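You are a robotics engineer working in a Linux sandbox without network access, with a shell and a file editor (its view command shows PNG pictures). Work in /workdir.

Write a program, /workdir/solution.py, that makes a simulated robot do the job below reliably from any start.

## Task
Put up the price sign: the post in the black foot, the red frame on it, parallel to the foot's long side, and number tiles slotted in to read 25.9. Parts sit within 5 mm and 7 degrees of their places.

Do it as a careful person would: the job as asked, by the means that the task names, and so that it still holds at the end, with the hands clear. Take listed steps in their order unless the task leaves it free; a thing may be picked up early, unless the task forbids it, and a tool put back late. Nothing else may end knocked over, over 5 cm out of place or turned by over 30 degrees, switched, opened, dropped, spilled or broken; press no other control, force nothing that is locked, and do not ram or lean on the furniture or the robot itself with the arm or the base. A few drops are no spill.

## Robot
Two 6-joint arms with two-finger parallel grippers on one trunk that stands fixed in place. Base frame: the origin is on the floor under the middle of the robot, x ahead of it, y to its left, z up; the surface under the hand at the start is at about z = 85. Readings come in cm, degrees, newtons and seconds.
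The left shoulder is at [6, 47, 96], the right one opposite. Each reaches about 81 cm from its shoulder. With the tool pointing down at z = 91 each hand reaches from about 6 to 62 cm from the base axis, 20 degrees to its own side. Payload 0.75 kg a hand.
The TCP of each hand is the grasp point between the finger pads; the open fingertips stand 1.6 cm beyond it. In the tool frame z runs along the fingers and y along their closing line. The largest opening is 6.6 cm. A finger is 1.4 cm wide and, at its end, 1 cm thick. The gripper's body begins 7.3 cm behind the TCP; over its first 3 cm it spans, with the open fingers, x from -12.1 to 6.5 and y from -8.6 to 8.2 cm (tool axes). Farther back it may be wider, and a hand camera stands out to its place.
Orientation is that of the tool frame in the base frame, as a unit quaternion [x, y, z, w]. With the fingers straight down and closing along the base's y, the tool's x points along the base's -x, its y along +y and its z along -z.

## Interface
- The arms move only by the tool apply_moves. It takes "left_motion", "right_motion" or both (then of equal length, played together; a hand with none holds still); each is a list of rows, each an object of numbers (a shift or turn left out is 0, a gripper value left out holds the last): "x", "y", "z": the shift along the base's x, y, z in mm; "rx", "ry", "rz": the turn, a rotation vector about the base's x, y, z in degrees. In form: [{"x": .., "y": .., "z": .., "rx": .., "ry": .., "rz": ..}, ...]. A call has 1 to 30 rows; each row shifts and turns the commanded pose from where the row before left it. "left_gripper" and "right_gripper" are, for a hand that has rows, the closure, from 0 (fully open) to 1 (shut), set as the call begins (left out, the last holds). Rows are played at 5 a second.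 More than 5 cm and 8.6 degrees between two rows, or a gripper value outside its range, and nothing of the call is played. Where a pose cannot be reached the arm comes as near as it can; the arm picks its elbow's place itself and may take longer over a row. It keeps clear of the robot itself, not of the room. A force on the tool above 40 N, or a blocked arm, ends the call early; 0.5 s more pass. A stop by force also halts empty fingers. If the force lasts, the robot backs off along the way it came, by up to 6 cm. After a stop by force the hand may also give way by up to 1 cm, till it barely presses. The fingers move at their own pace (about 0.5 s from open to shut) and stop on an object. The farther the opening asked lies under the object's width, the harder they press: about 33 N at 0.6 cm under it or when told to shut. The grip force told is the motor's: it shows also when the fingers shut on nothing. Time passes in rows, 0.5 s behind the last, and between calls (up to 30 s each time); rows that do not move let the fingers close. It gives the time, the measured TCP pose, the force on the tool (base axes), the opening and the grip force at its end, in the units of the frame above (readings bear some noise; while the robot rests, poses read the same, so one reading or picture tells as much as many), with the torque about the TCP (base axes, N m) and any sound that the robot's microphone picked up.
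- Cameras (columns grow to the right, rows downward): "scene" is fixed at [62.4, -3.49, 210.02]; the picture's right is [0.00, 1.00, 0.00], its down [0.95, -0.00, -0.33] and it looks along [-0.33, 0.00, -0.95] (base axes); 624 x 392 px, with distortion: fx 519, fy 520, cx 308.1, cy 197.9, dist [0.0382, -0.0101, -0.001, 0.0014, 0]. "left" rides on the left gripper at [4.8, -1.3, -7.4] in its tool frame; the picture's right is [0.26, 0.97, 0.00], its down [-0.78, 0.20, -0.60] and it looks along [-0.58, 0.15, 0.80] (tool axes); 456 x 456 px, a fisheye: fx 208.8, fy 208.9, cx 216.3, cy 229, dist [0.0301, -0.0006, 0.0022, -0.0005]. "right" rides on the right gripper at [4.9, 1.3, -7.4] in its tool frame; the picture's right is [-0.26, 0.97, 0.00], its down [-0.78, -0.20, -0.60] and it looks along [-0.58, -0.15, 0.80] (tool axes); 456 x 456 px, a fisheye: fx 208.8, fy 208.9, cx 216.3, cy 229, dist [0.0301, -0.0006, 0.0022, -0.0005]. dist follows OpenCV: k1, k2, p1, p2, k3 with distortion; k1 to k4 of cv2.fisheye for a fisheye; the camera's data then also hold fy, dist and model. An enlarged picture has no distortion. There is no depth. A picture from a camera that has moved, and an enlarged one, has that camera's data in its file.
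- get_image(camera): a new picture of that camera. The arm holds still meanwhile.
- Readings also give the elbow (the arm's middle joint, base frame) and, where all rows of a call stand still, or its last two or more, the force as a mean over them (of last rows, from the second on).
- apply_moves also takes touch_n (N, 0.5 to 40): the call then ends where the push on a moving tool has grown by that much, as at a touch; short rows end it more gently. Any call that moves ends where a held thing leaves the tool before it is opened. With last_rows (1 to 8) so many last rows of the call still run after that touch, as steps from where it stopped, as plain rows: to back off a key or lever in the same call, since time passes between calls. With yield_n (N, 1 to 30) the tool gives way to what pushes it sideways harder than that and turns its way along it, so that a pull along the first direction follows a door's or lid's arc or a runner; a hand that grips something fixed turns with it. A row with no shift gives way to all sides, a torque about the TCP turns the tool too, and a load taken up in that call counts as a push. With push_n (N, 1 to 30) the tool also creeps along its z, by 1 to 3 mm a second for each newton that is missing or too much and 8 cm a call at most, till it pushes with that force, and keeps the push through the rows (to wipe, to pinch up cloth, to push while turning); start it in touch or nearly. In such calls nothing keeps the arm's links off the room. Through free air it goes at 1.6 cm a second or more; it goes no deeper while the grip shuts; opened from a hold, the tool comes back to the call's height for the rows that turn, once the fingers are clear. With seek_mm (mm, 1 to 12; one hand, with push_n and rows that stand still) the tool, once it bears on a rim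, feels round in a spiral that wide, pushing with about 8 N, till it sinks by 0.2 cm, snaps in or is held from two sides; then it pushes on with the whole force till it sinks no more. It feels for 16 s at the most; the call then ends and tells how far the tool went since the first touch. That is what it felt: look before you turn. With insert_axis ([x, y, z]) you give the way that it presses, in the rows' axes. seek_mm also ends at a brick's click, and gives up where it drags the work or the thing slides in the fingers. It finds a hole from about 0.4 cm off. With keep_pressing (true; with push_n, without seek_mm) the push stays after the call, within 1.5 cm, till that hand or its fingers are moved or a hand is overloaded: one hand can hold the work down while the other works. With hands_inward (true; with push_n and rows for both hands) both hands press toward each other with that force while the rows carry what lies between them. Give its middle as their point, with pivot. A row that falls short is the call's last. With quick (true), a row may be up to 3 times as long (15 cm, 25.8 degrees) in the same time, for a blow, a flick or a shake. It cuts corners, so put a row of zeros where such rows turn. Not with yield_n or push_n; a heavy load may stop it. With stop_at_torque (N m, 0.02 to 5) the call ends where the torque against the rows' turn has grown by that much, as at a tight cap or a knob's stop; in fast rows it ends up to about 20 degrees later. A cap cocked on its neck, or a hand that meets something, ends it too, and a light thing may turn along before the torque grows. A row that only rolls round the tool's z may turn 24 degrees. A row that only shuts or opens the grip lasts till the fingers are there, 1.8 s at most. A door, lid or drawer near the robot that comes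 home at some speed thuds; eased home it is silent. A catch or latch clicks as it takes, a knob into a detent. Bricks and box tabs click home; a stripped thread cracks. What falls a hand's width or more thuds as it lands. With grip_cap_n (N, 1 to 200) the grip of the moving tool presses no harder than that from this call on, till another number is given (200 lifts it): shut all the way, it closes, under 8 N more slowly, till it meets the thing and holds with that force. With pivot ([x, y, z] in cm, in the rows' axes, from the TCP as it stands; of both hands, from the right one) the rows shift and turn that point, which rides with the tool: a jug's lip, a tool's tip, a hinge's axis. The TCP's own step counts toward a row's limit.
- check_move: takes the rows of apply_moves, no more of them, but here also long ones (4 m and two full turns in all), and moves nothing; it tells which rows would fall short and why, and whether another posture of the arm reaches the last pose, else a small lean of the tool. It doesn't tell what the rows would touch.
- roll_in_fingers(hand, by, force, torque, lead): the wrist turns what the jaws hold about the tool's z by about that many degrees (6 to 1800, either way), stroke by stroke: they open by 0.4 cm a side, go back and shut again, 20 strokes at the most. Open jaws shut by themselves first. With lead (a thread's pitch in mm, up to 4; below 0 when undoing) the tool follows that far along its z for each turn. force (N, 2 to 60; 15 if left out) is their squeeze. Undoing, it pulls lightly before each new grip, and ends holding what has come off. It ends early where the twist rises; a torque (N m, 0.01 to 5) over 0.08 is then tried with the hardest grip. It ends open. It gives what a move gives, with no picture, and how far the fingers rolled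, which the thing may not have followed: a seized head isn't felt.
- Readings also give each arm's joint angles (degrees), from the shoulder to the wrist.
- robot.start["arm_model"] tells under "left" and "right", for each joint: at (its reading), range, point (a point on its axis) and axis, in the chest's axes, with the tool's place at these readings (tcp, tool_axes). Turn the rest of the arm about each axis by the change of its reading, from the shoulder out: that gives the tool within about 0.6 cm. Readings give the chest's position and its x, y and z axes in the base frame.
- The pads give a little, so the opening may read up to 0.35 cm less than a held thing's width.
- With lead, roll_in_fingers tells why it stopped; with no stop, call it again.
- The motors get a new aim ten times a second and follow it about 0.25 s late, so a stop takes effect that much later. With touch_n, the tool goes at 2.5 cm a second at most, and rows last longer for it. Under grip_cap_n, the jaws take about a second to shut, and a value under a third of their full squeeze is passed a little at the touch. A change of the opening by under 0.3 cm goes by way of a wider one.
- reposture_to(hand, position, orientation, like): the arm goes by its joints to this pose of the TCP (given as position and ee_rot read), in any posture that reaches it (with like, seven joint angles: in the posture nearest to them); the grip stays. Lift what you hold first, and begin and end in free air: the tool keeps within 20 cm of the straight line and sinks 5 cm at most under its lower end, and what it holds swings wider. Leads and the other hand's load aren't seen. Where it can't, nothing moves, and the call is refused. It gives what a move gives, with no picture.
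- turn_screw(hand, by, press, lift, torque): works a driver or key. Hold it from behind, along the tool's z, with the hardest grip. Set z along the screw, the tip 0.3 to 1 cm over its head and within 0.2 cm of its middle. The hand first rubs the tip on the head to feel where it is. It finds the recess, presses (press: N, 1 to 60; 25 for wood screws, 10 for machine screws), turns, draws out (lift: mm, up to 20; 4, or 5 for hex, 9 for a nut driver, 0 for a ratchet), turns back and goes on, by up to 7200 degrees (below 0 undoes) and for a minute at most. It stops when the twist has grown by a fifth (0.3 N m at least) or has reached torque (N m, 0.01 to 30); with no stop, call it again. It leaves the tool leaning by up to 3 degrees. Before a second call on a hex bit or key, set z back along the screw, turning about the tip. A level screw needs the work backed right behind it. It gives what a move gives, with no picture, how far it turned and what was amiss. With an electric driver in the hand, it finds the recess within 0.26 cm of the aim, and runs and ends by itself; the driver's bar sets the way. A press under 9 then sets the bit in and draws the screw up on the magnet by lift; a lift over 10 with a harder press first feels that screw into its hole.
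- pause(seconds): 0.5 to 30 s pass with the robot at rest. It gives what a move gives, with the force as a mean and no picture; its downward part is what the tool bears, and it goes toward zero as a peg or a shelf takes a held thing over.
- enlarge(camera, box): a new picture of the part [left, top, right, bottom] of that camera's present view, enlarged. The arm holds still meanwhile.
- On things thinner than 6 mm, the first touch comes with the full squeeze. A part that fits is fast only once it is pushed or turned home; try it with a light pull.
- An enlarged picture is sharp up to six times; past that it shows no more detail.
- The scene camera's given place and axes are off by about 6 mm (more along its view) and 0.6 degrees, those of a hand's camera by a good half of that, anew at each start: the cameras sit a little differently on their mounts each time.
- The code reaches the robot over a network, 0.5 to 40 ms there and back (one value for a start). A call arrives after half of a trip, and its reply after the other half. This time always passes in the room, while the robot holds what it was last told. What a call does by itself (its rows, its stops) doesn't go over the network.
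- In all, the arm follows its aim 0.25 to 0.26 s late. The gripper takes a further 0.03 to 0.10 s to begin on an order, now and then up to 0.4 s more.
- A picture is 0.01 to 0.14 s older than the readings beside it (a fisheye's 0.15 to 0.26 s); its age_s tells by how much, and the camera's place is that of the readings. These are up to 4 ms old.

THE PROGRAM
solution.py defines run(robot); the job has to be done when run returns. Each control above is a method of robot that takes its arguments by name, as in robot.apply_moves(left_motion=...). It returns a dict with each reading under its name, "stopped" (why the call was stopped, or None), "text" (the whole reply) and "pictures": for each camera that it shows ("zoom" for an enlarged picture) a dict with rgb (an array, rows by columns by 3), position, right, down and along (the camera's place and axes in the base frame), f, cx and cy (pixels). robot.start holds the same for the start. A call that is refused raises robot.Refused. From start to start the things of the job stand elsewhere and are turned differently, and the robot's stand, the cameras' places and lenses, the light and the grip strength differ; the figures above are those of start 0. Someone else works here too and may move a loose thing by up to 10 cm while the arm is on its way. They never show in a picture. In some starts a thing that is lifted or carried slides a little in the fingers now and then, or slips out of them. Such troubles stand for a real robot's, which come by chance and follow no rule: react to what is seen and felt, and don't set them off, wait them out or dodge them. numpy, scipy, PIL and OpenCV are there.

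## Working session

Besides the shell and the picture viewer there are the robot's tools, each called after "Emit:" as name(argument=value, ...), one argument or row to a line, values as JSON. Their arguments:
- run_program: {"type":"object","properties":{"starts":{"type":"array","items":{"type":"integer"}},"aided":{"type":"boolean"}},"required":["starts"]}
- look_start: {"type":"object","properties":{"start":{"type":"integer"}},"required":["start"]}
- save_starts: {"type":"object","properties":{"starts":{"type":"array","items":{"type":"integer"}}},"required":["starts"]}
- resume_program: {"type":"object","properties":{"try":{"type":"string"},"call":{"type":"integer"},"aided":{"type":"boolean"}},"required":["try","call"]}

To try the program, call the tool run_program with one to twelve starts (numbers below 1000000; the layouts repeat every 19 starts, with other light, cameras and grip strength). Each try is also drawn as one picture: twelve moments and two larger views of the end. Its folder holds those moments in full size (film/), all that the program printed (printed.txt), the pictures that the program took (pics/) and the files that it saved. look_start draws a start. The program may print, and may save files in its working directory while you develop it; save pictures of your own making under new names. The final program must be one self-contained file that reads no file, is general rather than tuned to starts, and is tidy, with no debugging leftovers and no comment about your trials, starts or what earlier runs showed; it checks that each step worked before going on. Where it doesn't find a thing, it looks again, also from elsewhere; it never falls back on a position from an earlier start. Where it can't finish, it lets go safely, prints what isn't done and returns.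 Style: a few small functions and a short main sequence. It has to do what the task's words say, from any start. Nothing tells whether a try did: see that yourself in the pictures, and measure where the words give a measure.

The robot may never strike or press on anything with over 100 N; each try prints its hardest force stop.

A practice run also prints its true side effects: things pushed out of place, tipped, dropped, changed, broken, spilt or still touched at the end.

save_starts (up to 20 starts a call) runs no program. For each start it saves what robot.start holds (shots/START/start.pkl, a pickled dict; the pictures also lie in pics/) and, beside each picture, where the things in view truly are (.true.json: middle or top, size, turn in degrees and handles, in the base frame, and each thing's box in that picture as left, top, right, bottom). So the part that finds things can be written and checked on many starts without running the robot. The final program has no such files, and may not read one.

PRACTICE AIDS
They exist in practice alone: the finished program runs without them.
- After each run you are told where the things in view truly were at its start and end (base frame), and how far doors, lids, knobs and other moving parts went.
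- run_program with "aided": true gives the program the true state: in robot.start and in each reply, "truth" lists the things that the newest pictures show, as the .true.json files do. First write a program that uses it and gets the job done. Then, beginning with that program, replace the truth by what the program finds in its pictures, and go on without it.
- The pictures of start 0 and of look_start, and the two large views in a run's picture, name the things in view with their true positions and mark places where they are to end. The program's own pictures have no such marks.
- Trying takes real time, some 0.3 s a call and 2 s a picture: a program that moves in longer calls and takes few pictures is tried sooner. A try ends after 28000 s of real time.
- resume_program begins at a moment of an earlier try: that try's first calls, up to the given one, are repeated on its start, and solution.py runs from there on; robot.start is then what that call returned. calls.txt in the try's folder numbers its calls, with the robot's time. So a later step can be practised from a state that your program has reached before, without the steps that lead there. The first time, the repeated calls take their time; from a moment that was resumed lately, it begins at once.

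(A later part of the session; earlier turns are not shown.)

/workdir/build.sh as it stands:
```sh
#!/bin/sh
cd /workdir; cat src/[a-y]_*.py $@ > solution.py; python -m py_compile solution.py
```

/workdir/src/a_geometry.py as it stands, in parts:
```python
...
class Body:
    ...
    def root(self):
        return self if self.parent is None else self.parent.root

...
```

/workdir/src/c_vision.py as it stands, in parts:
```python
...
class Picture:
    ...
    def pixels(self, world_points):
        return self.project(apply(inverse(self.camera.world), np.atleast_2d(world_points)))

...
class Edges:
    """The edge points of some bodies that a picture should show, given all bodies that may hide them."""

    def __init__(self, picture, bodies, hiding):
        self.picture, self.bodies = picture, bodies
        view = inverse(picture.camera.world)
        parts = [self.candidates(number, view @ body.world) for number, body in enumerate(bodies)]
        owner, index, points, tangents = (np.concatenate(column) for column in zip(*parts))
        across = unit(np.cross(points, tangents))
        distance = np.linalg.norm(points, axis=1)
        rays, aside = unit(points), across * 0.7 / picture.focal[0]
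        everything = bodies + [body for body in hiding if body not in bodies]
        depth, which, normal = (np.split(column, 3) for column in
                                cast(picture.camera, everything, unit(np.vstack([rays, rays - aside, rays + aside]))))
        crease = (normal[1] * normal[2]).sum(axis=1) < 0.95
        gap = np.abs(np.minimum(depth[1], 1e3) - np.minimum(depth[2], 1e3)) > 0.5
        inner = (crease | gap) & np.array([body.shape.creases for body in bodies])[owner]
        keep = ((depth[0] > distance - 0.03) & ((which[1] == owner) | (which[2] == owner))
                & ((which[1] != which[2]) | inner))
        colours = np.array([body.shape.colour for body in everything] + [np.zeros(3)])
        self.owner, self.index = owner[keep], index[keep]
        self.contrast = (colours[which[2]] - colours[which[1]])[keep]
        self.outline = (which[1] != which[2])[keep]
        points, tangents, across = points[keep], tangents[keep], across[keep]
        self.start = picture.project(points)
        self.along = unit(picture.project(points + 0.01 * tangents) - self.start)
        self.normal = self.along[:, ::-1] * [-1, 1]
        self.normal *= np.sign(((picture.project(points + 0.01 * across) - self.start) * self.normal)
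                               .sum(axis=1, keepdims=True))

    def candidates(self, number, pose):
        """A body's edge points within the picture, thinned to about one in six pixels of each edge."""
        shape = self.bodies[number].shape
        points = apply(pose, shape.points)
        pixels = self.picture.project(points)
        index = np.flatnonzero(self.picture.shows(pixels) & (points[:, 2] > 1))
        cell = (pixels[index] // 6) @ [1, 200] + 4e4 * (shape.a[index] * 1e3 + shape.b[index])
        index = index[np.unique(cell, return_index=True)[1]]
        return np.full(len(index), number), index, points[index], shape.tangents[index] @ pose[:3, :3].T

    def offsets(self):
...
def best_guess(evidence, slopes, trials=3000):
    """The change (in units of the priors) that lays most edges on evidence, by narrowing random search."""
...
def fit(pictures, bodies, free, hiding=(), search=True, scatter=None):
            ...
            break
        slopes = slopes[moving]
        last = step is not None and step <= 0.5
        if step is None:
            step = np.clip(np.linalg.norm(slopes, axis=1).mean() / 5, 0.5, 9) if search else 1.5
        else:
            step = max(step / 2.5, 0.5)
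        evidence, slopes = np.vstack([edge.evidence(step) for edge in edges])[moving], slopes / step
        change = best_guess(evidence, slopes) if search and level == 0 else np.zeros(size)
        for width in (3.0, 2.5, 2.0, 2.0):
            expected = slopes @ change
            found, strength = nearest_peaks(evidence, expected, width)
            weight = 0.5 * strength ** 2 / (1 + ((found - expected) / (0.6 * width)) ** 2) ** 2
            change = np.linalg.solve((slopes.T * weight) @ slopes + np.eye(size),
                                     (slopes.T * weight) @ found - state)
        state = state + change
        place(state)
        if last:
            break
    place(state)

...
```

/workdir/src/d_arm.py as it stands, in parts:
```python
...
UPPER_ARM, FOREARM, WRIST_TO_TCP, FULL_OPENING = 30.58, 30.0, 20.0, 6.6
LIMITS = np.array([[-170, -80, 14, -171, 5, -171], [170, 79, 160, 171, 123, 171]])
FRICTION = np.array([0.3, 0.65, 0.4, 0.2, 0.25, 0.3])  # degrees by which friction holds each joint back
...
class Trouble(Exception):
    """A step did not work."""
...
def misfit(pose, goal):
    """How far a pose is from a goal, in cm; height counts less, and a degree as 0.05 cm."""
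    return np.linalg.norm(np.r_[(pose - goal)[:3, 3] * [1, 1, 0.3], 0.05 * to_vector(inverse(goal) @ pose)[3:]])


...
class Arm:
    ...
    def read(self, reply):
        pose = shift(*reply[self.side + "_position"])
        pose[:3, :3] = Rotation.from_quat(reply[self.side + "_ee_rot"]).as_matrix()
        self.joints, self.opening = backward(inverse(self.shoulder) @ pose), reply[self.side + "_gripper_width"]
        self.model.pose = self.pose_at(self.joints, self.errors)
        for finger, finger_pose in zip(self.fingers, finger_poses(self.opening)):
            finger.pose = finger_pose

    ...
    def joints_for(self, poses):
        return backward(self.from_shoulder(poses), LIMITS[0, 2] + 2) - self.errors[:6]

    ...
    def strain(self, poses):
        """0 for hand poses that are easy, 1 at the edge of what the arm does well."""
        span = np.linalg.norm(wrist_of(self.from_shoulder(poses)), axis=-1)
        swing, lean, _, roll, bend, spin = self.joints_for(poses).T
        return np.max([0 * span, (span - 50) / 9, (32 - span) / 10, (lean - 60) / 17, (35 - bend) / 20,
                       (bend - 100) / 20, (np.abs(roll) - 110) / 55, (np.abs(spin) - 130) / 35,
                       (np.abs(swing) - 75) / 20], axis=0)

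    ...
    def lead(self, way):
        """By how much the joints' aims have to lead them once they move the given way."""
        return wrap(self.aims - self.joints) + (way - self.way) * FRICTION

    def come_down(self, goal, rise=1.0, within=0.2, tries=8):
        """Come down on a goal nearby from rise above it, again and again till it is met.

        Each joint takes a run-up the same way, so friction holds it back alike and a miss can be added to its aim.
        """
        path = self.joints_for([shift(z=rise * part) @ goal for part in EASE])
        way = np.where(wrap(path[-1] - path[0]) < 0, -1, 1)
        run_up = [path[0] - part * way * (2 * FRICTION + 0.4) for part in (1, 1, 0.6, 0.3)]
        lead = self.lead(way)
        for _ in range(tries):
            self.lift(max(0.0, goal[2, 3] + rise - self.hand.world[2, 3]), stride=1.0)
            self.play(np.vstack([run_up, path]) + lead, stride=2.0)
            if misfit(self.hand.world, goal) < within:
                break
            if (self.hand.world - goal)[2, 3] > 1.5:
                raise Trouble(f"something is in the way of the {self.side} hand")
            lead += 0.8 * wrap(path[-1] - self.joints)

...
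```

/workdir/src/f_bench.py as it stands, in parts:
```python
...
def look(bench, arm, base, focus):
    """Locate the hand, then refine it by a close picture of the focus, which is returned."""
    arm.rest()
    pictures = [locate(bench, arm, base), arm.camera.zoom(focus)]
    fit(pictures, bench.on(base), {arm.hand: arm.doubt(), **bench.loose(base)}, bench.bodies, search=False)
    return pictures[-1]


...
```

```bash
cd /workdir && cat src/f_bench.py src/g_plan.py
```

```text
# ---------------------------------------------------------------- what is known of the bench, and looking at it

SLIP = [0.4, 0.015, 0.4, 0.6, 4, 0.5]  # how far a held part may have moved in the fingers
PLAY = {POST: [0, 0, 0, 1.1, 1.1, 0], FRAME: [0, 0, 0, 1, 1, 2.5]}  # and how far a part may lean in its seat


class Bench:
    def __init__(self, robot):
        self.arms, self.scene = [Arm(robot, "left"), Arm(robot, "right")], Camera(robot, "scene")
        self.foot, self.frame, self.holder = Body("foot", FOOT), Body("frame", FRAME), Body("holder", HOLDER)
        self.post = Body("post", POST, self.holder, shift(*POST_POCKET, 0.6))
        self.tiles = [Body("tile", TILE, self.holder, shift(x, y, 0.6)) for x, y in POCKETS]
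        self.parts = [self.foot, self.frame, self.holder, self.post, *self.tiles]
        self.bodies = self.parts + self.arms[0].bodies + self.arms[1].bodies
        self.bare, self.digits, self.facing, self.setbacks = None, [], None, 0
        self.scene.home, self.random = self.scene.pose, np.random.default_rng(0)

    def on(self, *bases):
        return [part for part in self.parts if part.rides_on(bases)]

    def in_place(self, part):
        return part.root is self.foot and part.home is not None

    def loose(self, base):
        """The play of the parts on a base; the post stands upright till it bears the frame."""
        return {part: PLAY[part.shape] for part in (self.post, self.frame) if self.post.root is self.frame.root is base}

    def whims(self, size):
        """Random extra costs, so that after a setback other ways are tried."""
        return self.random.uniform(0, 0.1 * self.setbacks, size)

    def other(self, arm):
        return self.arms[arm is self.arms[0]]


def calibrate(arm):
    """Find how the hand's camera sits, by the open fingers before two backgrounds."""
    camera = arm.camera
    pictures = [camera.first, camera.whole(), camera.zoom(around(apply(arm.hand.world, [[0.3, -4, 0], [0.3, 4, 0]]), 1.8))]
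    brightest = np.maximum(pictures[0].rgb, pictures[1].rgb)
    outlines = Picture({**camera.first.data, "rgb": np.maximum(brightest, 0.3 * np.percentile(brightest, 90))}, camera)
    fit([outlines], arm.fingers, {camera: [0.3, 0.3, 0.3, 0.35, 0.35, 0.35]})
    fit(pictures, arm.fingers, {camera: [0.1, 0.1, 0.1, 0.2, 0.2, 0.2]}, search=False)


def park(arm):
    goal = shift(25, arm.shoulder[1, 3], 115) @ tool(0, 0)
    if misfit(arm.hand.world, goal) > 4:
        arm.travel(goal)


def find(bench, whole, root):
    """Find a part that stands on the bench, with what it carries, in the scene camera's pictures."""
    bodies, last = bench.on(root), root.pose
    root.pose = likely_pose(whole, root, bodies)
    if bench.bare and abs(yaw_of(inverse(last) @ root.pose)) > 90:
        root.pose = turned_round(root)
    close = [bench.scene.zoom(corners_of(bodies, 4.5))]
    best_fit(close, bodies, {root: [1, 1, 0, 0, 0, 4], bench.scene: [0, 0, 1.5, 0, 0, 0]}, bench.parts)
    found = []
    for root.pose in [root.pose] if bench.bare else [root.pose, turned_round(root)]:
        found.append((agreement(close, [root], bench.parts), poses_of([root])))
    if keep_best(found) < 0.35:
        root.pose = last
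        raise Trouble(f"the {root.name} is not found")


def turned_round(part):
    """The pose in which a part, or the holder's set of tiles, covers the same ground end for end."""
    return part.pose @ shift(x=3.8 * (part.shape is HOLDER)) @ turn(z=180)


def survey(bench):
    """With the arms aside, find everything that stands on the bench."""
    for arm in bench.arms:
        park(arm)
    whole = bench.scene.whole()
    for part in bench.parts:
        if part.parent is None:
            find(bench, whole, part)
    bench.bare = bench.bare or bare_patch(whole, corners_of(bench.parts))


def locate(bench, arm, base):
    """Correct the arm's hand by a whole picture of the base and what lies round it."""
    picture, free = arm.camera.whole(), {arm.hand: arm.doubt(), **bench.loose(base)}
    expected = poses_of(free)
    fit([picture], [part for part in bench.parts if part.root in bench.parts], free, bench.bodies)
    if best_fit([picture], bench.on(base), free, bench.bodies) < 0.5:
        restore(expected)
        raise Trouble(f"the {base.name} is not where it was")
    return picture


def look(bench, arm, base, focus):
    """Locate the hand, then refine it by a close picture of the focus, which is returned."""
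    arm.rest()
    pictures = [locate(bench, arm, base), arm.camera.zoom(focus)]
    fit(pictures, bench.on(base), {arm.hand: arm.doubt(), **bench.loose(base)}, bench.bodies, search=False)
    return pictures[-1]


def look_at_load(bench, arm, seat):
    """Find with both hands' cameras how the held part lies to its seat."""
    watcher, part, base = bench.other(arm), arm.held, bench.on(seat.root)
    arm.rest()
    pictures = [locate(bench, watcher, seat.root), arm.camera.whole()]
    hand, grip = {arm.hand: arm.doubt()}, {arm.grip: SLIP}
    expected, found = poses_of([arm.hand, arm.grip]), []
    for steps in ([(pictures, [*base, part, *arm.fingers], hand)],
                  [(pictures, [*base, *arm.fingers], hand), (pictures, [part], grip)],
                  [(pictures[1:], [part], grip), (pictures, [*base, part, *arm.fingers], hand)]):
        restore(expected)
        for step in steps:
            fit(*step, bench.bodies)
        fit(pictures, [*base, part], hand | grip, bench.bodies, search=False)
        found.append((min(agreement(pictures, bodies, bench.bodies) for bodies in (base, [part])), poses_of(expected)))
        if found[-1][0] > 0.75:
            break
    keep_best(found)
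    focus = np.vstack([around(apply(seat.world, [0, 0, seat.depth]), 3.5), corners_of([part], 0.5)])
    pictures += [watcher.camera.zoom(focus), arm.camera.zoom(focus)]
    fit(pictures, [*base, part], hand | grip | {watcher.hand: watcher.doubt()} | bench.loose(seat.root), bench.bodies,
        search=False)
    return pictures


# ---------------------------------------------------------------- choosing grasps, viewpoints and the foot's place

def pinches(spots, tilts):
    """Hand poses, in a part's axes, whose pads meet at the spots (x, z, heading)."""
    return np.array([shift(x, 0, z) @ tool(heading, tilt) @ shift(-0.3, 0, -0.9)
                     for x, z, heading in spots for tilt in tilts])


SIDES = (0, 90, 180, 270)
EASY, TOO_HARD = 0.3, 1.3
WIDTHS = {FOOT: 2.7, POST: 1.6, FRAME: 1.15, TILE: 0.4}
GRASPS = {FOOT: pinches([(0, 2.8, heading) for heading in SIDES], range(0, 50, 5)),
          POST: pinches([(0, 9.6, heading) for heading in SIDES], range(20, 65, 5)),
          FRAME: pinches([(x, 6.3, heading) for x in (-7.1, -1.1, 3.66, 8.2) for heading in (0, 180)], range(0, 75, 5)),
          TILE: pinches([(-0.6, 5.7, 0), (0.6, 5.7, 180)], range(10, 55, 5))}


class Seat(Body):
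    """Where a part belongs; it goes in by depth if it is lined up within slack."""

    def __init__(self, parent, pose, depth=0.0, slack=0.3):
        super().__init__("seat", None, parent, pose)
        self.depth, self.slack = depth, slack

    def above(self, height):
        return self.world @ shift(z=self.depth + height)

    def take(self, part):
        part.parent, part.pose, part.home = self.parent, self.pose, self.pose if self.parent else None


def seats_of(bench, part):
    """The seats that would do for a part: the post fits four ways round."""
    if part is bench.post:
        return [Seat(bench.foot, shift(z=1.2) @ turn(z=side), 2.6, 0.2) for side in SIDES]
    if part is bench.frame:
        return [Seat(bench.post, turn(z=bench.facing - yaw_of(bench.post.pose)) @ shift(z=8.65), 2.35, 0.1)]
    return [Seat(bench.frame, shift(SLOTS[bench.digits.index(part)], 0, 3), 4.7, 0.1)]


def next_part(bench):
    """The post, the frame, then the tiles from the far end, so that the hand need not reach over one."""
    def nearness(tile):
        arm = min(bench.arms, key=lambda arm: np.linalg.norm((arm.shoulder - bench.holder.world)[:3, 3]))
        return -np.linalg.norm((arm.shoulder - seats_of(bench, tile)[0].world)[:3, 3])

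    order = [bench.post, bench.frame, *sorted(bench.digits, key=nearness)]
    return next((part for part in order if not bench.in_place(part)), None)


def hand_at(pose, opening):
    palm = Body("hand", PALM, pose=pose)
    return [palm] + [Body("finger", FINGER, palm, finger) for finger in finger_poses(opening)]


def fits(bench, part, pose, grasp):
    """Whether there is room for a hand that holds the part at that pose."""
    palm, *fingers = hand_at(pose @ grasp, WIDTHS[part.shape] + 1.5)
    others = [other for other in bench.parts if not other.rides_on([part])]
    x, _, z = corners_of([palm]).T
    return ((z > BENCH + np.clip(7 + x - bench.bare[1][0], 3, 10)).all()
            and all(gap_between(palm, other) > 0.35 for other in [Body("part", part.shape, pose=pose), *others])
            and all(gap_between(finger, other) > 0.05 for finger in fingers for other in others))


def efforts(bench, part, seat):
    """For each arm and grasp, how hard it is to take the part up and to bring it to the seat."""
    grasps = GRASPS[part.shape]
    stations = np.array([part.world, shift(z=4) @ part.world, seat.world, seat.above(2)])
    poses = (stations[:, None] @ grasps).reshape(-1, 4, 4)
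    price = 0.003 * np.abs(np.degrees(np.arccos(-grasps[:, 2, 2])) - 30) + 0.015 * np.abs(grasps[:, 0, 3])
    strains = np.array([arm.strain(poses).reshape(len(stations), -1).max(axis=0) for arm in bench.arms])
    return strains ** 4 + price


def choose_grasp(bench, part, seats, limit=1.2 * TOO_HARD):
    """The easiest way to bring a part to a seat with room for the hand: its effort, arm, grasp and seat."""
    table, grasps = np.array([efforts(bench, part, seat) for seat in seats]), GRASPS[part.shape]
    order = np.argsort(table + bench.whims(table.shape), axis=None)
    for seat, arm, grasp in zip(*np.unravel_index(order[table.flat[order] <= limit], table.shape)):
        if all(fits(bench, part, pose, grasps[grasp]) for pose in (part.world, seats[seat].world)):
            return table[seat, arm, grasp], bench.arms[arm], grasps[grasp], seats[seat]
    raise Trouble(f"no hand can bring the {part.name} to its place")


def between(start, end, share):
    """A pose on the way from one place on the bench to another."""
    return shift(*(share * (end - start)[:3, 3])) @ start @ turn(z=share * yaw_of(inverse(start) @ end))


def has_room(bench, part, place):
    """Whether the part can stand at the place; the foot, which is too heavy to lift, has to slide there."""
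    way = [between(part.pose, place, share) for share in ((0.25, 0.5, 0.75, 1) if part is bench.foot else (1,))]
    ghosts = [Body("ghost", part.shape, pose=pose) for pose in way]
    corners = corners_of(ghosts[-1:])[:, :2]
    others = [other for other in (bench.holder, bench.foot, bench.frame) if other is not part]
    return ((corners > bench.bare[0] - 2) & (corners < bench.bare[1] - 1.5)).all() and all(
        gap_between(ghost, other) > (0.8 if part is bench.foot else 2.5) for ghost in ghosts for other in others)


def other_places(part, distances, angles):
    """Places to which a part might be moved first, each with a price, the cheapest first."""
    moves = {(round(distance * np.cos(heading), 1), round(distance * np.sin(heading), 1), sign * angle) for distance,
             heading, angle, sign in itertools.product(distances, np.radians(range(0, 360, 30)), angles, (-1, 1))}
    places = [(0.45 + np.hypot(x, y) / 70 + abs(angle) / 600 + 0.5 * (part.shape is FOOT) * (
        np.hypot(x, y) > 4.2 or abs(angle) > 26), shift(x, y) @ part.pose @ turn(z=angle)) for x, y, angle in sorted(moves)]
    return sorted(places, key=lambda option: option[0])


def rehearse(bench, moves, limit, given=None):
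    """The greatest effort in building the sign after some moves on the bench; the given part is taken to be no work."""
    before, worst = poses_of(bench.parts), EASY
    try:
        if given:
            given.pose = shift(z=-BENCH)
        for part, place in moves:
            if not has_room(bench, part, place):
                return np.inf
            worst = max(worst, choose_grasp(bench, part, [Seat(None, place)], limit)[0])
            part.pose = place
        while part := next_part(bench):
            seats = seats_of(bench, part)
            effort, _, _, seat = (0, None, None, seats[0]) if part is given else choose_grasp(bench, part, seats, limit)
            worst = max(worst, effort)
            seat.take(part)
        return worst
    except Trouble:
        return np.inf
    finally:
        restore(before)


def plan_sign(bench):
    """Choose the sign's facing, and the moves of frame and foot on the bench after which the arms reach best."""
    foot, frame = bench.foot, bench.frame
    foot_moves, frame_moves = [(0.0, [])], [(0.0, [])]
    if bench.post.root is not foot:
        foot_moves += [(price, [(foot, place)]) for price, place in other_places(foot, (0, 4, 8, 12), (0, 13, 26, 45, 65, 85))]
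    frame_moves += [(price, [(frame, place)]) for price, place in other_places(frame, (0, 12), range(0, 181, 30))]
    least, best = 4.0, None
    for (price, foot_move), bench.facing in itertools.product(foot_moves, (0, 180)):
        bound = price + EASY < least and rehearse(bench, foot_move, min(least - price, TOO_HARD), given=frame)
        for extra, frame_move in frame_moves if bound else ():
            if price + extra + bound >= least:
                break
            cost = price + extra + rehearse(bench, frame_move + foot_move, min(least - price - extra, TOO_HARD))
            if cost < least:
                least, best = cost, (bench.facing, frame_move + foot_move)
    if best is None:
        raise Trouble("the arms cannot reach the sign")
    bench.facing, moves = best
    return moves


def go_and_see(bench, arms, point, headings, tilts):
    """Bring a hand to look at the point, about along one of the headings, clear of the parts and the other hand."""
    options = []
    for heading, aside, tilt, distance in itertools.product(headings, range(-60, 61, 10), tilts, (16, 21, 26)):
        pose = shift(*point) @ tool(heading + aside, tilt) @ shift(z=-distance)
        cost = (aside / 50) ** 2 + distance / 30 + 3 * bench.whims(None)
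        options += [(cost + max(arm.strain(pose), 0.5) ** 2, arm, pose) for arm in arms]
    for _, arm, pose in sorted(options, key=lambda option: option[0]):
        hand = hand_at(pose, FULL_OPENING)
        if (corners_of(hand)[:, 2].min() > BENCH + 12 and
                all(gap_between(a, b) > 4 for a in hand for b in bench.parts + bench.other(arm).bodies)):
            arm.set_opening(FULL_OPENING)
            arm.travel(pose)
            return arm
    raise Trouble("there is no place to look from")
```

```bash
cd /workdir && cat src/h_job.py hooks.py
```

```text
# ---------------------------------------------------------------- the steps

PRICE, TRIES = "259", 6
NUDGES = [(0, 0), (0, 0), (0, 0.12), (0, -0.12), (0.12, 0), (-0.12, 0)]


def get_bearings(bench):
    """Let each arm learn its camera's place and its own errors from a first look at the foot."""
    for arm in bench.arms:
        go_and_see(bench, [arm], bench.foot.world[:3, 3], [bearing((bench.foot.world - arm.shoulder)[:3, 3])], [30])
        calibrate(arm)
        look(bench, arm, bench.foot, corners_of([bench.foot], 2))
        park(arm)


def read_tiles(bench):
    """Find the tiles that bear the price's digits; tiles that show none are taken to face the other way."""
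    holder = bench.holder
    try:
        arm = go_and_see(bench, bench.arms, apply(holder.world, [1.9, 0, 5]), [yaw_of(holder.world) + 90], [35])
        picture = look(bench, arm, holder, corners_of(bench.tiles, 1))
        scores = np.array([[resemblance(picture, tile, digit) for tile in bench.tiles] for digit in PRICE])
        if scores.max(axis=1).min() < 0.75 or len(set(scores.argmax(axis=1))) < len(PRICE):
            raise Trouble("the digits cannot be read")
    except Trouble:
        holder.pose = turned_round(holder) if bench.setbacks % 2 else holder.pose
        raise
    bench.digits = [bench.tiles[index] for index in scores.argmax(axis=1)]
    park(arm)


def find_front(bench):
    """Tell the frame's front, which bears the yellow currency sign, from its back."""
    frame = bench.frame
    yaw = yaw_of(frame.world)
    arm = go_and_see(bench, bench.arms, apply(frame.world, [0, 0, 4]), [yaw + 90, yaw - 90], [35, 45])
    for frame.pose in (frame.pose, turned_round(frame)):
        front_seen = apply(inverse(frame.world), arm.camera.world[:3, 3])[1] < 0
        with contextlib.suppress(Trouble):
            if shows_yen(look(bench, arm, frame, corners_of([frame], 1)), frame) == front_seen:
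                return park(arm)
    raise Trouble("the frame's front is not made out")


def take_hold(bench, arm, part, grasp):
    park(bench.other(arm))
    arm.set_opening(WIDTHS[part.shape] + 2.2)
    focus = around((part.world @ grasp)[:3, 3] - [0, 0, 2], 4.5)
    arm.travel(shift(z=4) @ part.world @ grasp @ shift(z=-8))
    look(bench, arm, part.root, focus)
    arm.come_down(shift(z=3.5) @ part.world @ grasp, within=0.5)
    look(bench, arm, part.root, focus)
    arm.come_down(part.world @ grasp, rise=3)
    arm.set_opening(0)
    if abs(arm.opening - WIDTHS[part.shape] + 0.1) > 0.25:
        arm.set_opening(WIDTHS[part.shape] + 2.2)
        raise Trouble(f"the fingers missed the {part.name}")
    arm.grip.pose = arm.grip.home = from_vector(to_vector(inverse(arm.hand.world) @ part.world @ grasp) * [1, 0, 1, 0, 1, 0])
    arm.held, part.parent, part.pose, part.home = part, arm.grip, inverse(grasp), None


def release(arm, seat):
    part, arm.held = arm.held, None
    arm.set_opening(WIDTHS[part.shape] + (1.5 if seat.parent else 3))
    seat.take(part)
    arm.lift(3.5)


def hand_for(arm, pose):
    """The pose of the hand that brings what it holds to the given pose."""
    return pose @ inverse(arm.held.world) @ arm.hand.world


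def press_home(arm, seat):
    """Lower the held part till something stops it, then take the pressure off; tell how far above the seat it is."""
    height, lag = (arm.held.world - seat.world)[2, 3], 0.0
    while height > -0.6 and lag < 1.8:
        step, start = np.clip(height + 0.1, 0.4, 1.2), height
        arm.lift(-step, stride=0.25)
        height = (arm.held.world - seat.world)[2, 3]
        lag += step - (start - height)
        if start - height < 0.15 and (lag > 0.8 or height < 0.3):
            break
    arm.ease(lag)
    return height


def line_up(bench, arm, seat):
    """Bring the held part close over its seat, till a look bears out where it is thought to be."""
    for _ in range(3):
        arm.come_down(hand_for(arm, seat.above(1.2)), rise=2, within=0.25)
        expected = inverse(seat.world) @ arm.held.world
        look_at_load(bench, arm, seat)
        if misfit(inverse(seat.world) @ arm.held.world, expected) < 3 * seat.slack:
            break


def insert(bench, arm, seat):
    """Put the held part into its seat while the other hand's camera watches from the side."""
    arm.travel(hand_for(arm, seat.above(3.5)))
    heading = bearing(arm.hand.world[:3, 1]) - 90
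    go_and_see(bench, [bench.other(arm)], seat.above(1)[:3, 3], [heading + 90, heading - 90], [50, 60, 40])
    look_at_load(bench, arm, seat)
    for nudge in NUDGES:
        line_up(bench, arm, seat)
        arm.come_down(hand_for(arm, seat.above(0.45) @ shift(*nudge)), rise=2, within=seat.slack)
        if press_home(arm, seat) < 0.7:
            return release(arm, seat)
        arm.lift((seat.above(2) - arm.held.world)[2, 3])
    raise Trouble(f"the {arm.held.name} does not go in")


def set_down(arm, seat):
    """Stand the held part on the bench."""
    arm.travel(hand_for(arm, shift(z=3) @ seat.world))
    arm.come_down(hand_for(arm, shift(z=1) @ seat.world), within=0.3)
    press_home(arm, seat)
    release(arm, seat)


def drag(arm, seat):
    """Slide the held part over the bench, bearing some of its weight; a second pull makes up for the arm's give."""
    lead = arm.aims - arm.joints
    try:
        for count, height in ((24, 0.4), (6, 0.0)):
            arm.follow([hand_for(arm, shift(z=height) @ between(arm.held.world, seat.world, share))
                        for share in np.linspace(0, 1, count)])
        arm.play([arm.joints + lead])
    finally:
        release(arm, seat)


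def inspect(bench, watcher, part):
    """See that the part sits all the way home."""
    picture = look(bench, watcher, bench.foot, corners_of([part], 1.5))
    seated = agreement([picture], [part], bench.bodies)
    before = poses_of([part])
    raised = best_fit([picture], [part], {part: [0, 0, 1.5, 0, 0, 0]}, bench.bodies, tries=3)
    height = (part.pose - part.home)[2, 3]
    restore(before)
    return seated, raised, height


def deliver(bench, arm, seat):
    part = arm.held
    if part is bench.foot:
        drag(arm, seat)
    elif seat.parent is None:
        set_down(arm, seat)
    else:
        insert(bench, arm, seat)
    if bench.in_place(part):
        inspect(bench, bench.other(arm), part)


def transfer(bench, part, seats):
    """Take a part up and bring it to one of the seats."""
    _, arm, grasp, seat = choose_grasp(bench, part, seats)
    arm.errand = seats, Seat(part.parent, part.pose, 1.8 * bool(part.parent), 0.15)
    take_hold(bench, arm, part, grasp)
    if part is not bench.foot:
        arm.lift(7.5)
    deliver(bench, arm, seat)


def arrange(bench):
    """Move frame and foot on the bench till the arms can build the sign."""
    for _ in range(4):
        moves = plan_sign(bench)
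        if not moves:
            return
        for part, place in moves:
            transfer(bench, part, [Seat(None, place)])
            survey(bench)


def add_part(bench):
    if not bench.in_place(bench.frame):
        arrange(bench)
    if part := next_part(bench):
        transfer(bench, part, seats_of(bench, part))


def recover(bench):
    """After a setback: see how things stand, and free the hands, onward if the grasp still suits, else back."""
    for arm in bench.arms:
        arm.rest()
        if arm.held and arm.opening < WIDTHS[arm.held.shape] - 0.25:
            arm.errand[1].take(arm.held)
            arm.held = None
        elif not arm.held:
            arm.set_opening(min(max(arm.opening, 2), FULL_OPENING))
    survey(bench)
    for arm in bench.arms:
        if arm.held:
            seats, source = arm.errand
            grasp = inverse(arm.held.world) @ arm.hand.world
            seats = [seat for seat in seats if bench.setbacks % 3 and seat.parent
                     and arm.strain(seat.above(2) @ grasp) < 1.1 and fits(bench, arm.held, seat.world, grasp)]
            deliver(bench, arm, min(seats, key=lambda seat: arm.strain(seat.world @ grasp), default=source))


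def persist(bench, step):
    """Take a step; if it does not work, recover and take it again."""
    for bench.setbacks in range(TRIES):
        try:
            if bench.setbacks:
                recover(bench)
            return step(bench)
        except Trouble as trouble:
            print("Setback:", trouble)
    raise Trouble("too many setbacks")


def run(robot):
    bench = Bench(robot)
    try:
        for step in (survey, get_bearings, find_front, read_tiles):
            persist(bench, step)
        while next_part(bench):
            persist(bench, add_part)
    except Trouble as trouble:
        print(trouble)
    for arm in bench.arms:
        park(arm)


# ======== development hooks
import pickle, io, time as _time
RESUME = None
np.set_printoptions(precision=2, suppress=True, linewidth=200, floatmode='fixed')
_log = open('log.txt', 'w')
_state = dict(n=0, truth={}, calls=0, t=0, reply=None, pics=0, replies=[], robot=None)
_SHAPES = dict(FOOT=FOOT, POST=POST, FRAME=FRAME, TILE=TILE, HOLDER=HOLDER, FINGER=FINGER, PALM=PALM, Body=Body, Seat=Seat, Camera=Camera, Arm=Arm, Bench=Bench, Picture=Picture)
def _p(*a): print(f"[{_state['calls']} {_state['t']:.0f}s]", *a, file=_log, flush=True)
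def _dumps(obj):
    class P(pickle.Pickler):
        def persistent_id(s, o):
            if isinstance(o, _Robot): return 'robot'
            if isinstance(o, np.ndarray) and o.ndim == 3 and o.shape[0] > 100: return ('rgb', o.shape)
            return next((k for k, v in _SHAPES.items() if v is o), None)
    f = io.BytesIO(); P(f).dump(obj); return f.getvalue()
def _loads(data, robot):
    class U(pickle.Unpickler):
        def persistent_load(s, k): return robot if k == 'robot' else np.zeros(k[1], np.uint8) if k[0] == 'rgb' else _SHAPES[k]
    return U(io.BytesIO(data)).load()
_USUAL = ('left joints allow', 'right joints allow', 't:', 'left_', 'right_', 'chest', 'It is shown', 'Picture', 'picture')
class _Robot:
    def __init__(s, r): s.r = r; s.start = r.start; s.Refused = r.Refused
    def __getattr__(s, name):
        def call(**k):
            reply = getattr(s.r, name)(**k); _state['calls'] += 1; _state['t'] = reply.get('t', _state['t'])
            if 'left_force' in reply: _state['reply'] = reply
            for t in reply.get('truth') or []: _state['truth'][t['name']] = t
            pic = name in ('get_image', 'enlarge'); _state['pics'] += pic
            _state['replies'].append(({k: v for k, v in reply.items() if k not in ('pictures', 'text', 'truth')}, _state['pics'] if pic else None))
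            odd = [l for l in reply.get('text', '').split('\n') if l.strip() and not l.startswith(_USUAL)]
            if reply.get('stopped') or (odd and not pic and _state.setdefault('odd', {}).setdefault(odd[0][:12], []).__len__() < 3):
                _p('TEXT', reply.get('stopped'), [l[:200] for l in odd]); odd and _state.setdefault('odd', {}).setdefault(odd[0][:12], []).append(1)
            return reply
        return call
_NAMES = {'foot': 'sign foot', 'post': 'sign post', 'frame': 'price frame', 'holder': 'tile holder'}
def _tname(bench, b):
    return _NAMES.get(b.name) or 'number %s tile' % ['eight', 'one', 'two', 'five', 'four', 'nine'][bench.tiles.index(b)]
def _true_rel(bench, a, b):
    T = _state['truth']; ta, tb = T.get(_tname(bench, a)), T.get(_tname(bench, b))
    if not ta or not tb: return ''
    mid = lambda x: apply(x.world, [0, 0, x.shape.corners[:, 2].max() / 2])
    d = (np.array(ta['centre']) - tb['centre']) - (mid(a) - mid(b))
    return f"true-est {d @ b.world[:3, :3]} yaw {wrap(ta['yaw'] - tb['yaw'] - yaw_of(a.world) + yaw_of(b.world) + 45) % 90 - 45:.0f} tilts {ta.get('tilt')} {tb.get('tilt')}"
_fit, _pics = fit, []
def fit(pictures, *a, **k):
    _pics[:] = pictures; return _fit(pictures, *a, **k)
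def _ag(bodies, bench): return '/'.join('%.0f' % (100 * agreement([p], bodies, bench.bodies)) for p in _pics)
def _watch(name, report):
    inner = globals()[name]
    def outer(*a):
        before, n = _dumps(a), len(_state['replies'])
        try: return inner(*a)
        finally:
            _state['n'] += 1
            pickle.dump((name, before, _state['replies'][n:], _dumps(a), dict(_state['truth'])), open('s%03d.pkl' % _state['n'], 'wb'))
            _p('s%03d' % _state['n'], *report(*a))
    globals()[name] = outer
_watch('look', lambda bench, arm, base, focus: ('look', arm.side, base.name, to_vector(arm.hand.pose), _ag(bench.on(base), bench)))
_watch('look_at_load', lambda bench, arm, seat: ('load', arm.held.name, 'off', to_vector(inverse(seat.world @ shift(z=seat.depth)) @ arm.held.world), 'grip', to_vector(arm.grip.pose), _ag(bench.on(seat.root), bench), _ag([arm.held], bench), _true_rel(bench, arm.held, seat.parent)))
_inspect = inspect
def inspect(bench, w, part):
    r = _inspect(bench, w, part); _p('  inspect', part.name, np.array(r), _true_rel(bench, part, bench.foot)); return r
_watch('survey', lambda bench: ('survey', *[(b.name, b.world[:2, 3].round(1).tolist(), round(yaw_of(b.world))) for b in bench.parts[:3]], np.ravel(bench.bare or 0)))
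_watch('calibrate', lambda arm: ('mount', arm.side, arm.camera.pose[:3, 3], ['%.2f' % agreement([p], arm.fingers) for p in _pics]))
_lift = Arm.lift
def _lifted(s, height, stride=0.5):
    _lift(s, height, stride)
    if height < 0 and s.held: _state.setdefault('steps', []).append((s.held.world, _state['reply'][s.side + '_force'][2]))
Arm.lift = _lifted
_press = press_home
def press_home(arm, seat):
    _state['steps'] = [(arm.held.world, _state['reply'][arm.side + '_force'][2])]
    try: return _press(arm, seat)
    finally: _p('  press', ' '.join('(%.2f %.2f %.2f|%.0f)' % (*(inverse(seat.world) @ w)[:3, 3], f) for w, f in _state['steps']))
_plan = plan_sign
def plan_sign(bench):
    t = _time.process_time(); moves = _plan(bench)
    _p('PLAN', bench.facing, [(p.name, (pl - p.pose)[:2, 3].round().tolist(), round(yaw_of(inverse(p.pose) @ pl))) for p, pl in moves], '%.0fs' % (_time.process_time() - t)); return moves
_see = go_and_see
def go_and_see(bench, arms, point, headings, tilts):
    arm = _see(bench, arms, point, headings, tilts); w = arm.hand.world
    _p('  see', arm.side, 'aside %.0f tilt %.0f dist %.0f strain %.2f' % (min(abs(wrap(bearing(w[:3, 1]) - 90 - h)) for h in headings), np.degrees(np.arccos(-w[2, 2])), np.linalg.norm(w[:3, 3] - point), arm.strain(w)))
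    return arm
_pick = take_hold
def take_hold(bench, arm, part, g):
    _p('GRASP', part.name, arm.side, 'x %.1f' % apply(g, [0.3, 0, 0.9])[0], 'heading %.0f tilt %.0f' % (bearing(g[:3, 1]) - 90, np.degrees(np.arccos(-g[2, 2]))), 'strain %.2f' % arm.strain(part.world @ g))
    _pick(bench, arm, part, g); _p('  held', arm.opening, to_vector(arm.grip.pose))
_transfer = transfer
def transfer(bench, *a):
    open('r%03d.pkl' % _state['calls'], 'wb').write(_dumps(bench)); return _transfer(bench, *a)
_down = Arm.come_down
def _come_down(s, goal, *a, **k):
    n = _state['calls']; _down(s, goal, *a, **k)
    if _state['calls'] - n > 4: _p('  down', s.side, 'calls', _state['calls'] - n, (s.hand.world - goal)[:3, 3], '%.2f' % misfit(s.hand.world, goal))
Arm.come_down = _come_down
_init = Trouble.__init__
def _trouble(s, text):
    _init(s, text)
    if 'no hand can' not in text: _p('TROUBLE', text)
Trouble.__init__ = _trouble
_run, _Bench = run, Bench
def run(robot):
    global Bench
    robot = _Robot(robot)
    if RESUME: Bench = lambda robot: _loads(open(RESUME, 'rb').read(), robot)
    try: _run(robot)
    except Trouble as e: print('TROUBLE', e)
    _p('END cpu %.0f' % _time.process_time())
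```

```bash
cd /workdir && cat t19.py t20.py par.sh t6.py summ.py; ls tmp/cache | head -3; ls tmp/cache | wc -l
```

```text
from replay import *
import replay,re,io
k=int(sys.argv[1]); names=sys.argv[2].split(','); variants=sys.argv[3:]
src=open('src/c_vision.py').read()
src=src.replace('''        self.start = picture.project(points)
''','''        self.start = picture.project(points)
        self.scale = picture.focal[0] / distance[keep]
        eid = np.array([bodies[o].shape.a[i]*1000+bodies[o].shape.b[i]+1e6*o for o,i in zip(self.owner,self.index)])
        _, inv, cnt = np.unique(eid, return_inverse=True, return_counts=True); self.count = cnt[inv]
''').replace('''            change = np.linalg.solve(''','''            sc = np.concatenate([e.scale for e in edges])[moving]; cn = np.concatenate([e.count for e in edges])[moving]
            weight = weight * P['w'] / (1 + (P['m'] * sc / (1.4*step)) ** 2 * cn ** P['c'])
            change = np.linalg.solve(''')
G=dict(vars(replay)); G['P']=P={}; exec(src,G)
files=sorted(f for n in names for f in glob.glob(f'tmp/cache/{n}_*'))[k::2]
out={}
for f in files:
    data,rgbs,truth=pickle.load(open(f,'rb')); replay._state['truth']=truth
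    for v in variants:
        P.clear(); P.update(m=0,c=0,w=1,gy=0.015,gr=0.6,gz=0.5,search=False,lean=0,twice=0); P.update(eval('dict(%s)'%v))
        bench,arm,seat,pics=replay._loads(data,None)
        for p,r in zip(pics,rgbs): p.rgb=r
        w=bench.other(arm); base=bench.on(seat.root)
        free={arm.hand:arm.doubt(),arm.grip:[0.4,P['gy'],0.4,P['gr'],4,P['gz']],w.hand:w.doubt()}|bench.loose(seat.root)
        for _ in range(1+P['twice']): G['fit'](pics,[*base,arm.held],free,bench.bodies,search=P['search'])
        m=re.search(r'true-est \[(.*?)\]',replay._true_rel(bench,arm.held,seat.parent))
        out[f,v]=np.array(m.group(1).split(),float) if m else np.full(3,np.nan)
pickle.dump(out,open(f'tmp/v{k}.pkl','wb'))
import pickle,numpy as np
R={**pickle.load(open('tmp/v0.pkl','rb')),**pickle.load(open('tmp/v1.pkl','rb'))}
np.set_printoptions(precision=2,suppress=True,linewidth=200)
for name in('post','frame','tile'):
  for v in dict.fromkeys(k[1] for k in R):
    E=np.array([e for (f,u),e in R.items() if u==v and '/'+name in f])
    if len(E): h=np.abs(E[:,:2]).max(1); print('%-5s %-34s'%(name,v),len(E),'rms',np.sqrt(np.nanmean(E**2,0)).round(3).tolist(),'worst',np.sort(h)[::-1][:9])
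#!/bin/sh
s=$1; shift
OMP_NUM_THREADS=1 python $s 0 "$@" & OMP_NUM_THREADS=1 python $s 1 "$@"; wait
from devlib import *
class FakeRobot:
    def __init__(s,i): s.start=pickle.load(open(f'/workdir/shots/{i}/start.pkl','rb'))
def fake_bench(i):
    b=Bench(FakeRobot(i)); T=truth(i)
    b.foot.pose,b.frame.pose,b.holder.pose=T['sign foot'],T['price frame'],T['sign post']@shift(9.9,0,-0.6)
    x=corners_of(b.parts)[:,0]; bb=[[0,-45],[0,[28,31,34,19,29,24,39,24,39,39,34,28,24,40,40,35,30,34,33][i%19]]]; dx=10*(i%19 in (8,11,12,14,15,16)); b.bare=np.array([23.5+dx,bb[0][1]]),np.array([50.3+dx,bb[1][1]]); b.digits=[b.tiles[k] for k in (2,3,5)]
    return b
def show(b,place):
    out=[]
    for p,pl in place:
        e,a,g,s=choose_grasp(b,p,[Seat(None,pl,0)]); out.append('MOVE %s %s %d %s %.2f'%(p.name,(pl-p.pose)[:2,3].round().astype(int).tolist(),round(yaw_of(inverse(p.pose)@pl)),a.side[0],e)); p.pose=pl
    while p:=next_part(b):
        e,a,g,s=choose_grasp(b,p,seats_of(b,p)); s.take(p)
        out.append('%s %s %.2f x%.0f h%.0f t%.0f'%(p.name if p not in b.digits else '259'[b.digits.index(p)],a.side[0],e,apply(g,[.3,0,.9])[0],wrap(bearing(g[:3,1])-90),np.degrees(np.arccos(-g[2,2]))))
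    return ' | '.join(out)
if __name__=='__main__':
  for i in map(int,sys.argv[1:]) if sys.argv[1:] else range(19):
    b=fake_bench(i); t=time.time(); f=b.foot.pose
    try: place=plan_sign(b)
    except Trouble as e: print(i,e); continue
    print(i,'%.0fs'%(time.time()-t),b.facing,'y%d'%b.bare[1][1],show(b,place))
import sys,glob,re
for d in sorted(sum((glob.glob(f'/workdir/runs/{a}*') for a in sys.argv[1:]),[])):
    try: L=open(d+'/log.txt').read().split('\n')
    except FileNotFoundError: continue
    print(d.split('/')[-1], 'presses',sum('press' in l for l in L),'loads',sum(' load ' in l for l in L), L[-2])
    for l in L:
        low=[min(map(int,m.split('/'))) for m in re.findall(r' (\d+(?:/\d+)+)',l)]
        m=re.search(r'true-est \[(.*?)\]',l); err=max(abs(float(v)) for v in m.group(1).split()[:2]) if m else 0
        g=re.search(r'grip \[(.*?)\]',l); g=[abs(float(v)) for v in g.group(1).split()] if g else [0]*6
        if any(k in l for k in('TROUBLE','TEXT')) or ('PLAN' in l and '[]' not in l) or (low and min(low)<40) or err>0.2 or max(g[:3])>0.4 or max(g[3:])>2.5: print('   ',l[:210])
frame_025_start14_24.pkl
frame_025_start14_25.pkl
frame_025_start14_26.pkl
287
```

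```bash
cd /workdir && ./build.sh hooks.py && time ./par.sh t19.py post,tile "m=0" "m=0.03,c=1" "m=0.05,c=1" && python t20.py
```

```text
post  m=0                                61 rms [0.058, 0.062, 0.184] worst [0.15 0.13 0.13 0.13 0.13 0.12 0.11 0.11 0.11]
post  m=0.03,c=1                         61 rms [0.061, 0.08, 0.213] worst [0.19 0.18 0.18 0.16 0.16 0.15 0.14 0.14 0.13]
post  m=0.05,c=1                         61 rms [0.071, 0.081, 0.219] worst [0.2  0.18 0.16 0.15 0.15 0.15 0.15 0.15 0.14]
tile  m=0                                165 rms [0.058, 0.068, 0.125] worst [0.24 0.21 0.19 0.17 0.16 0.15 0.15 0.15 0.14]
tile  m=0.03,c=1                         165 rms [0.075, 0.055, 0.144] worst [0.27 0.21 0.21 0.19 0.19 0.17 0.16 0.16 0.15]
tile  m=0.05,c=1                         165 rms [0.082, 0.057, 0.15] worst [0.31 0.28 0.2  0.19 0.17 0.17 0.16 0.16 0.16]
real	6m7.094s
user	11m37.033s
sys	0m7.683s
```

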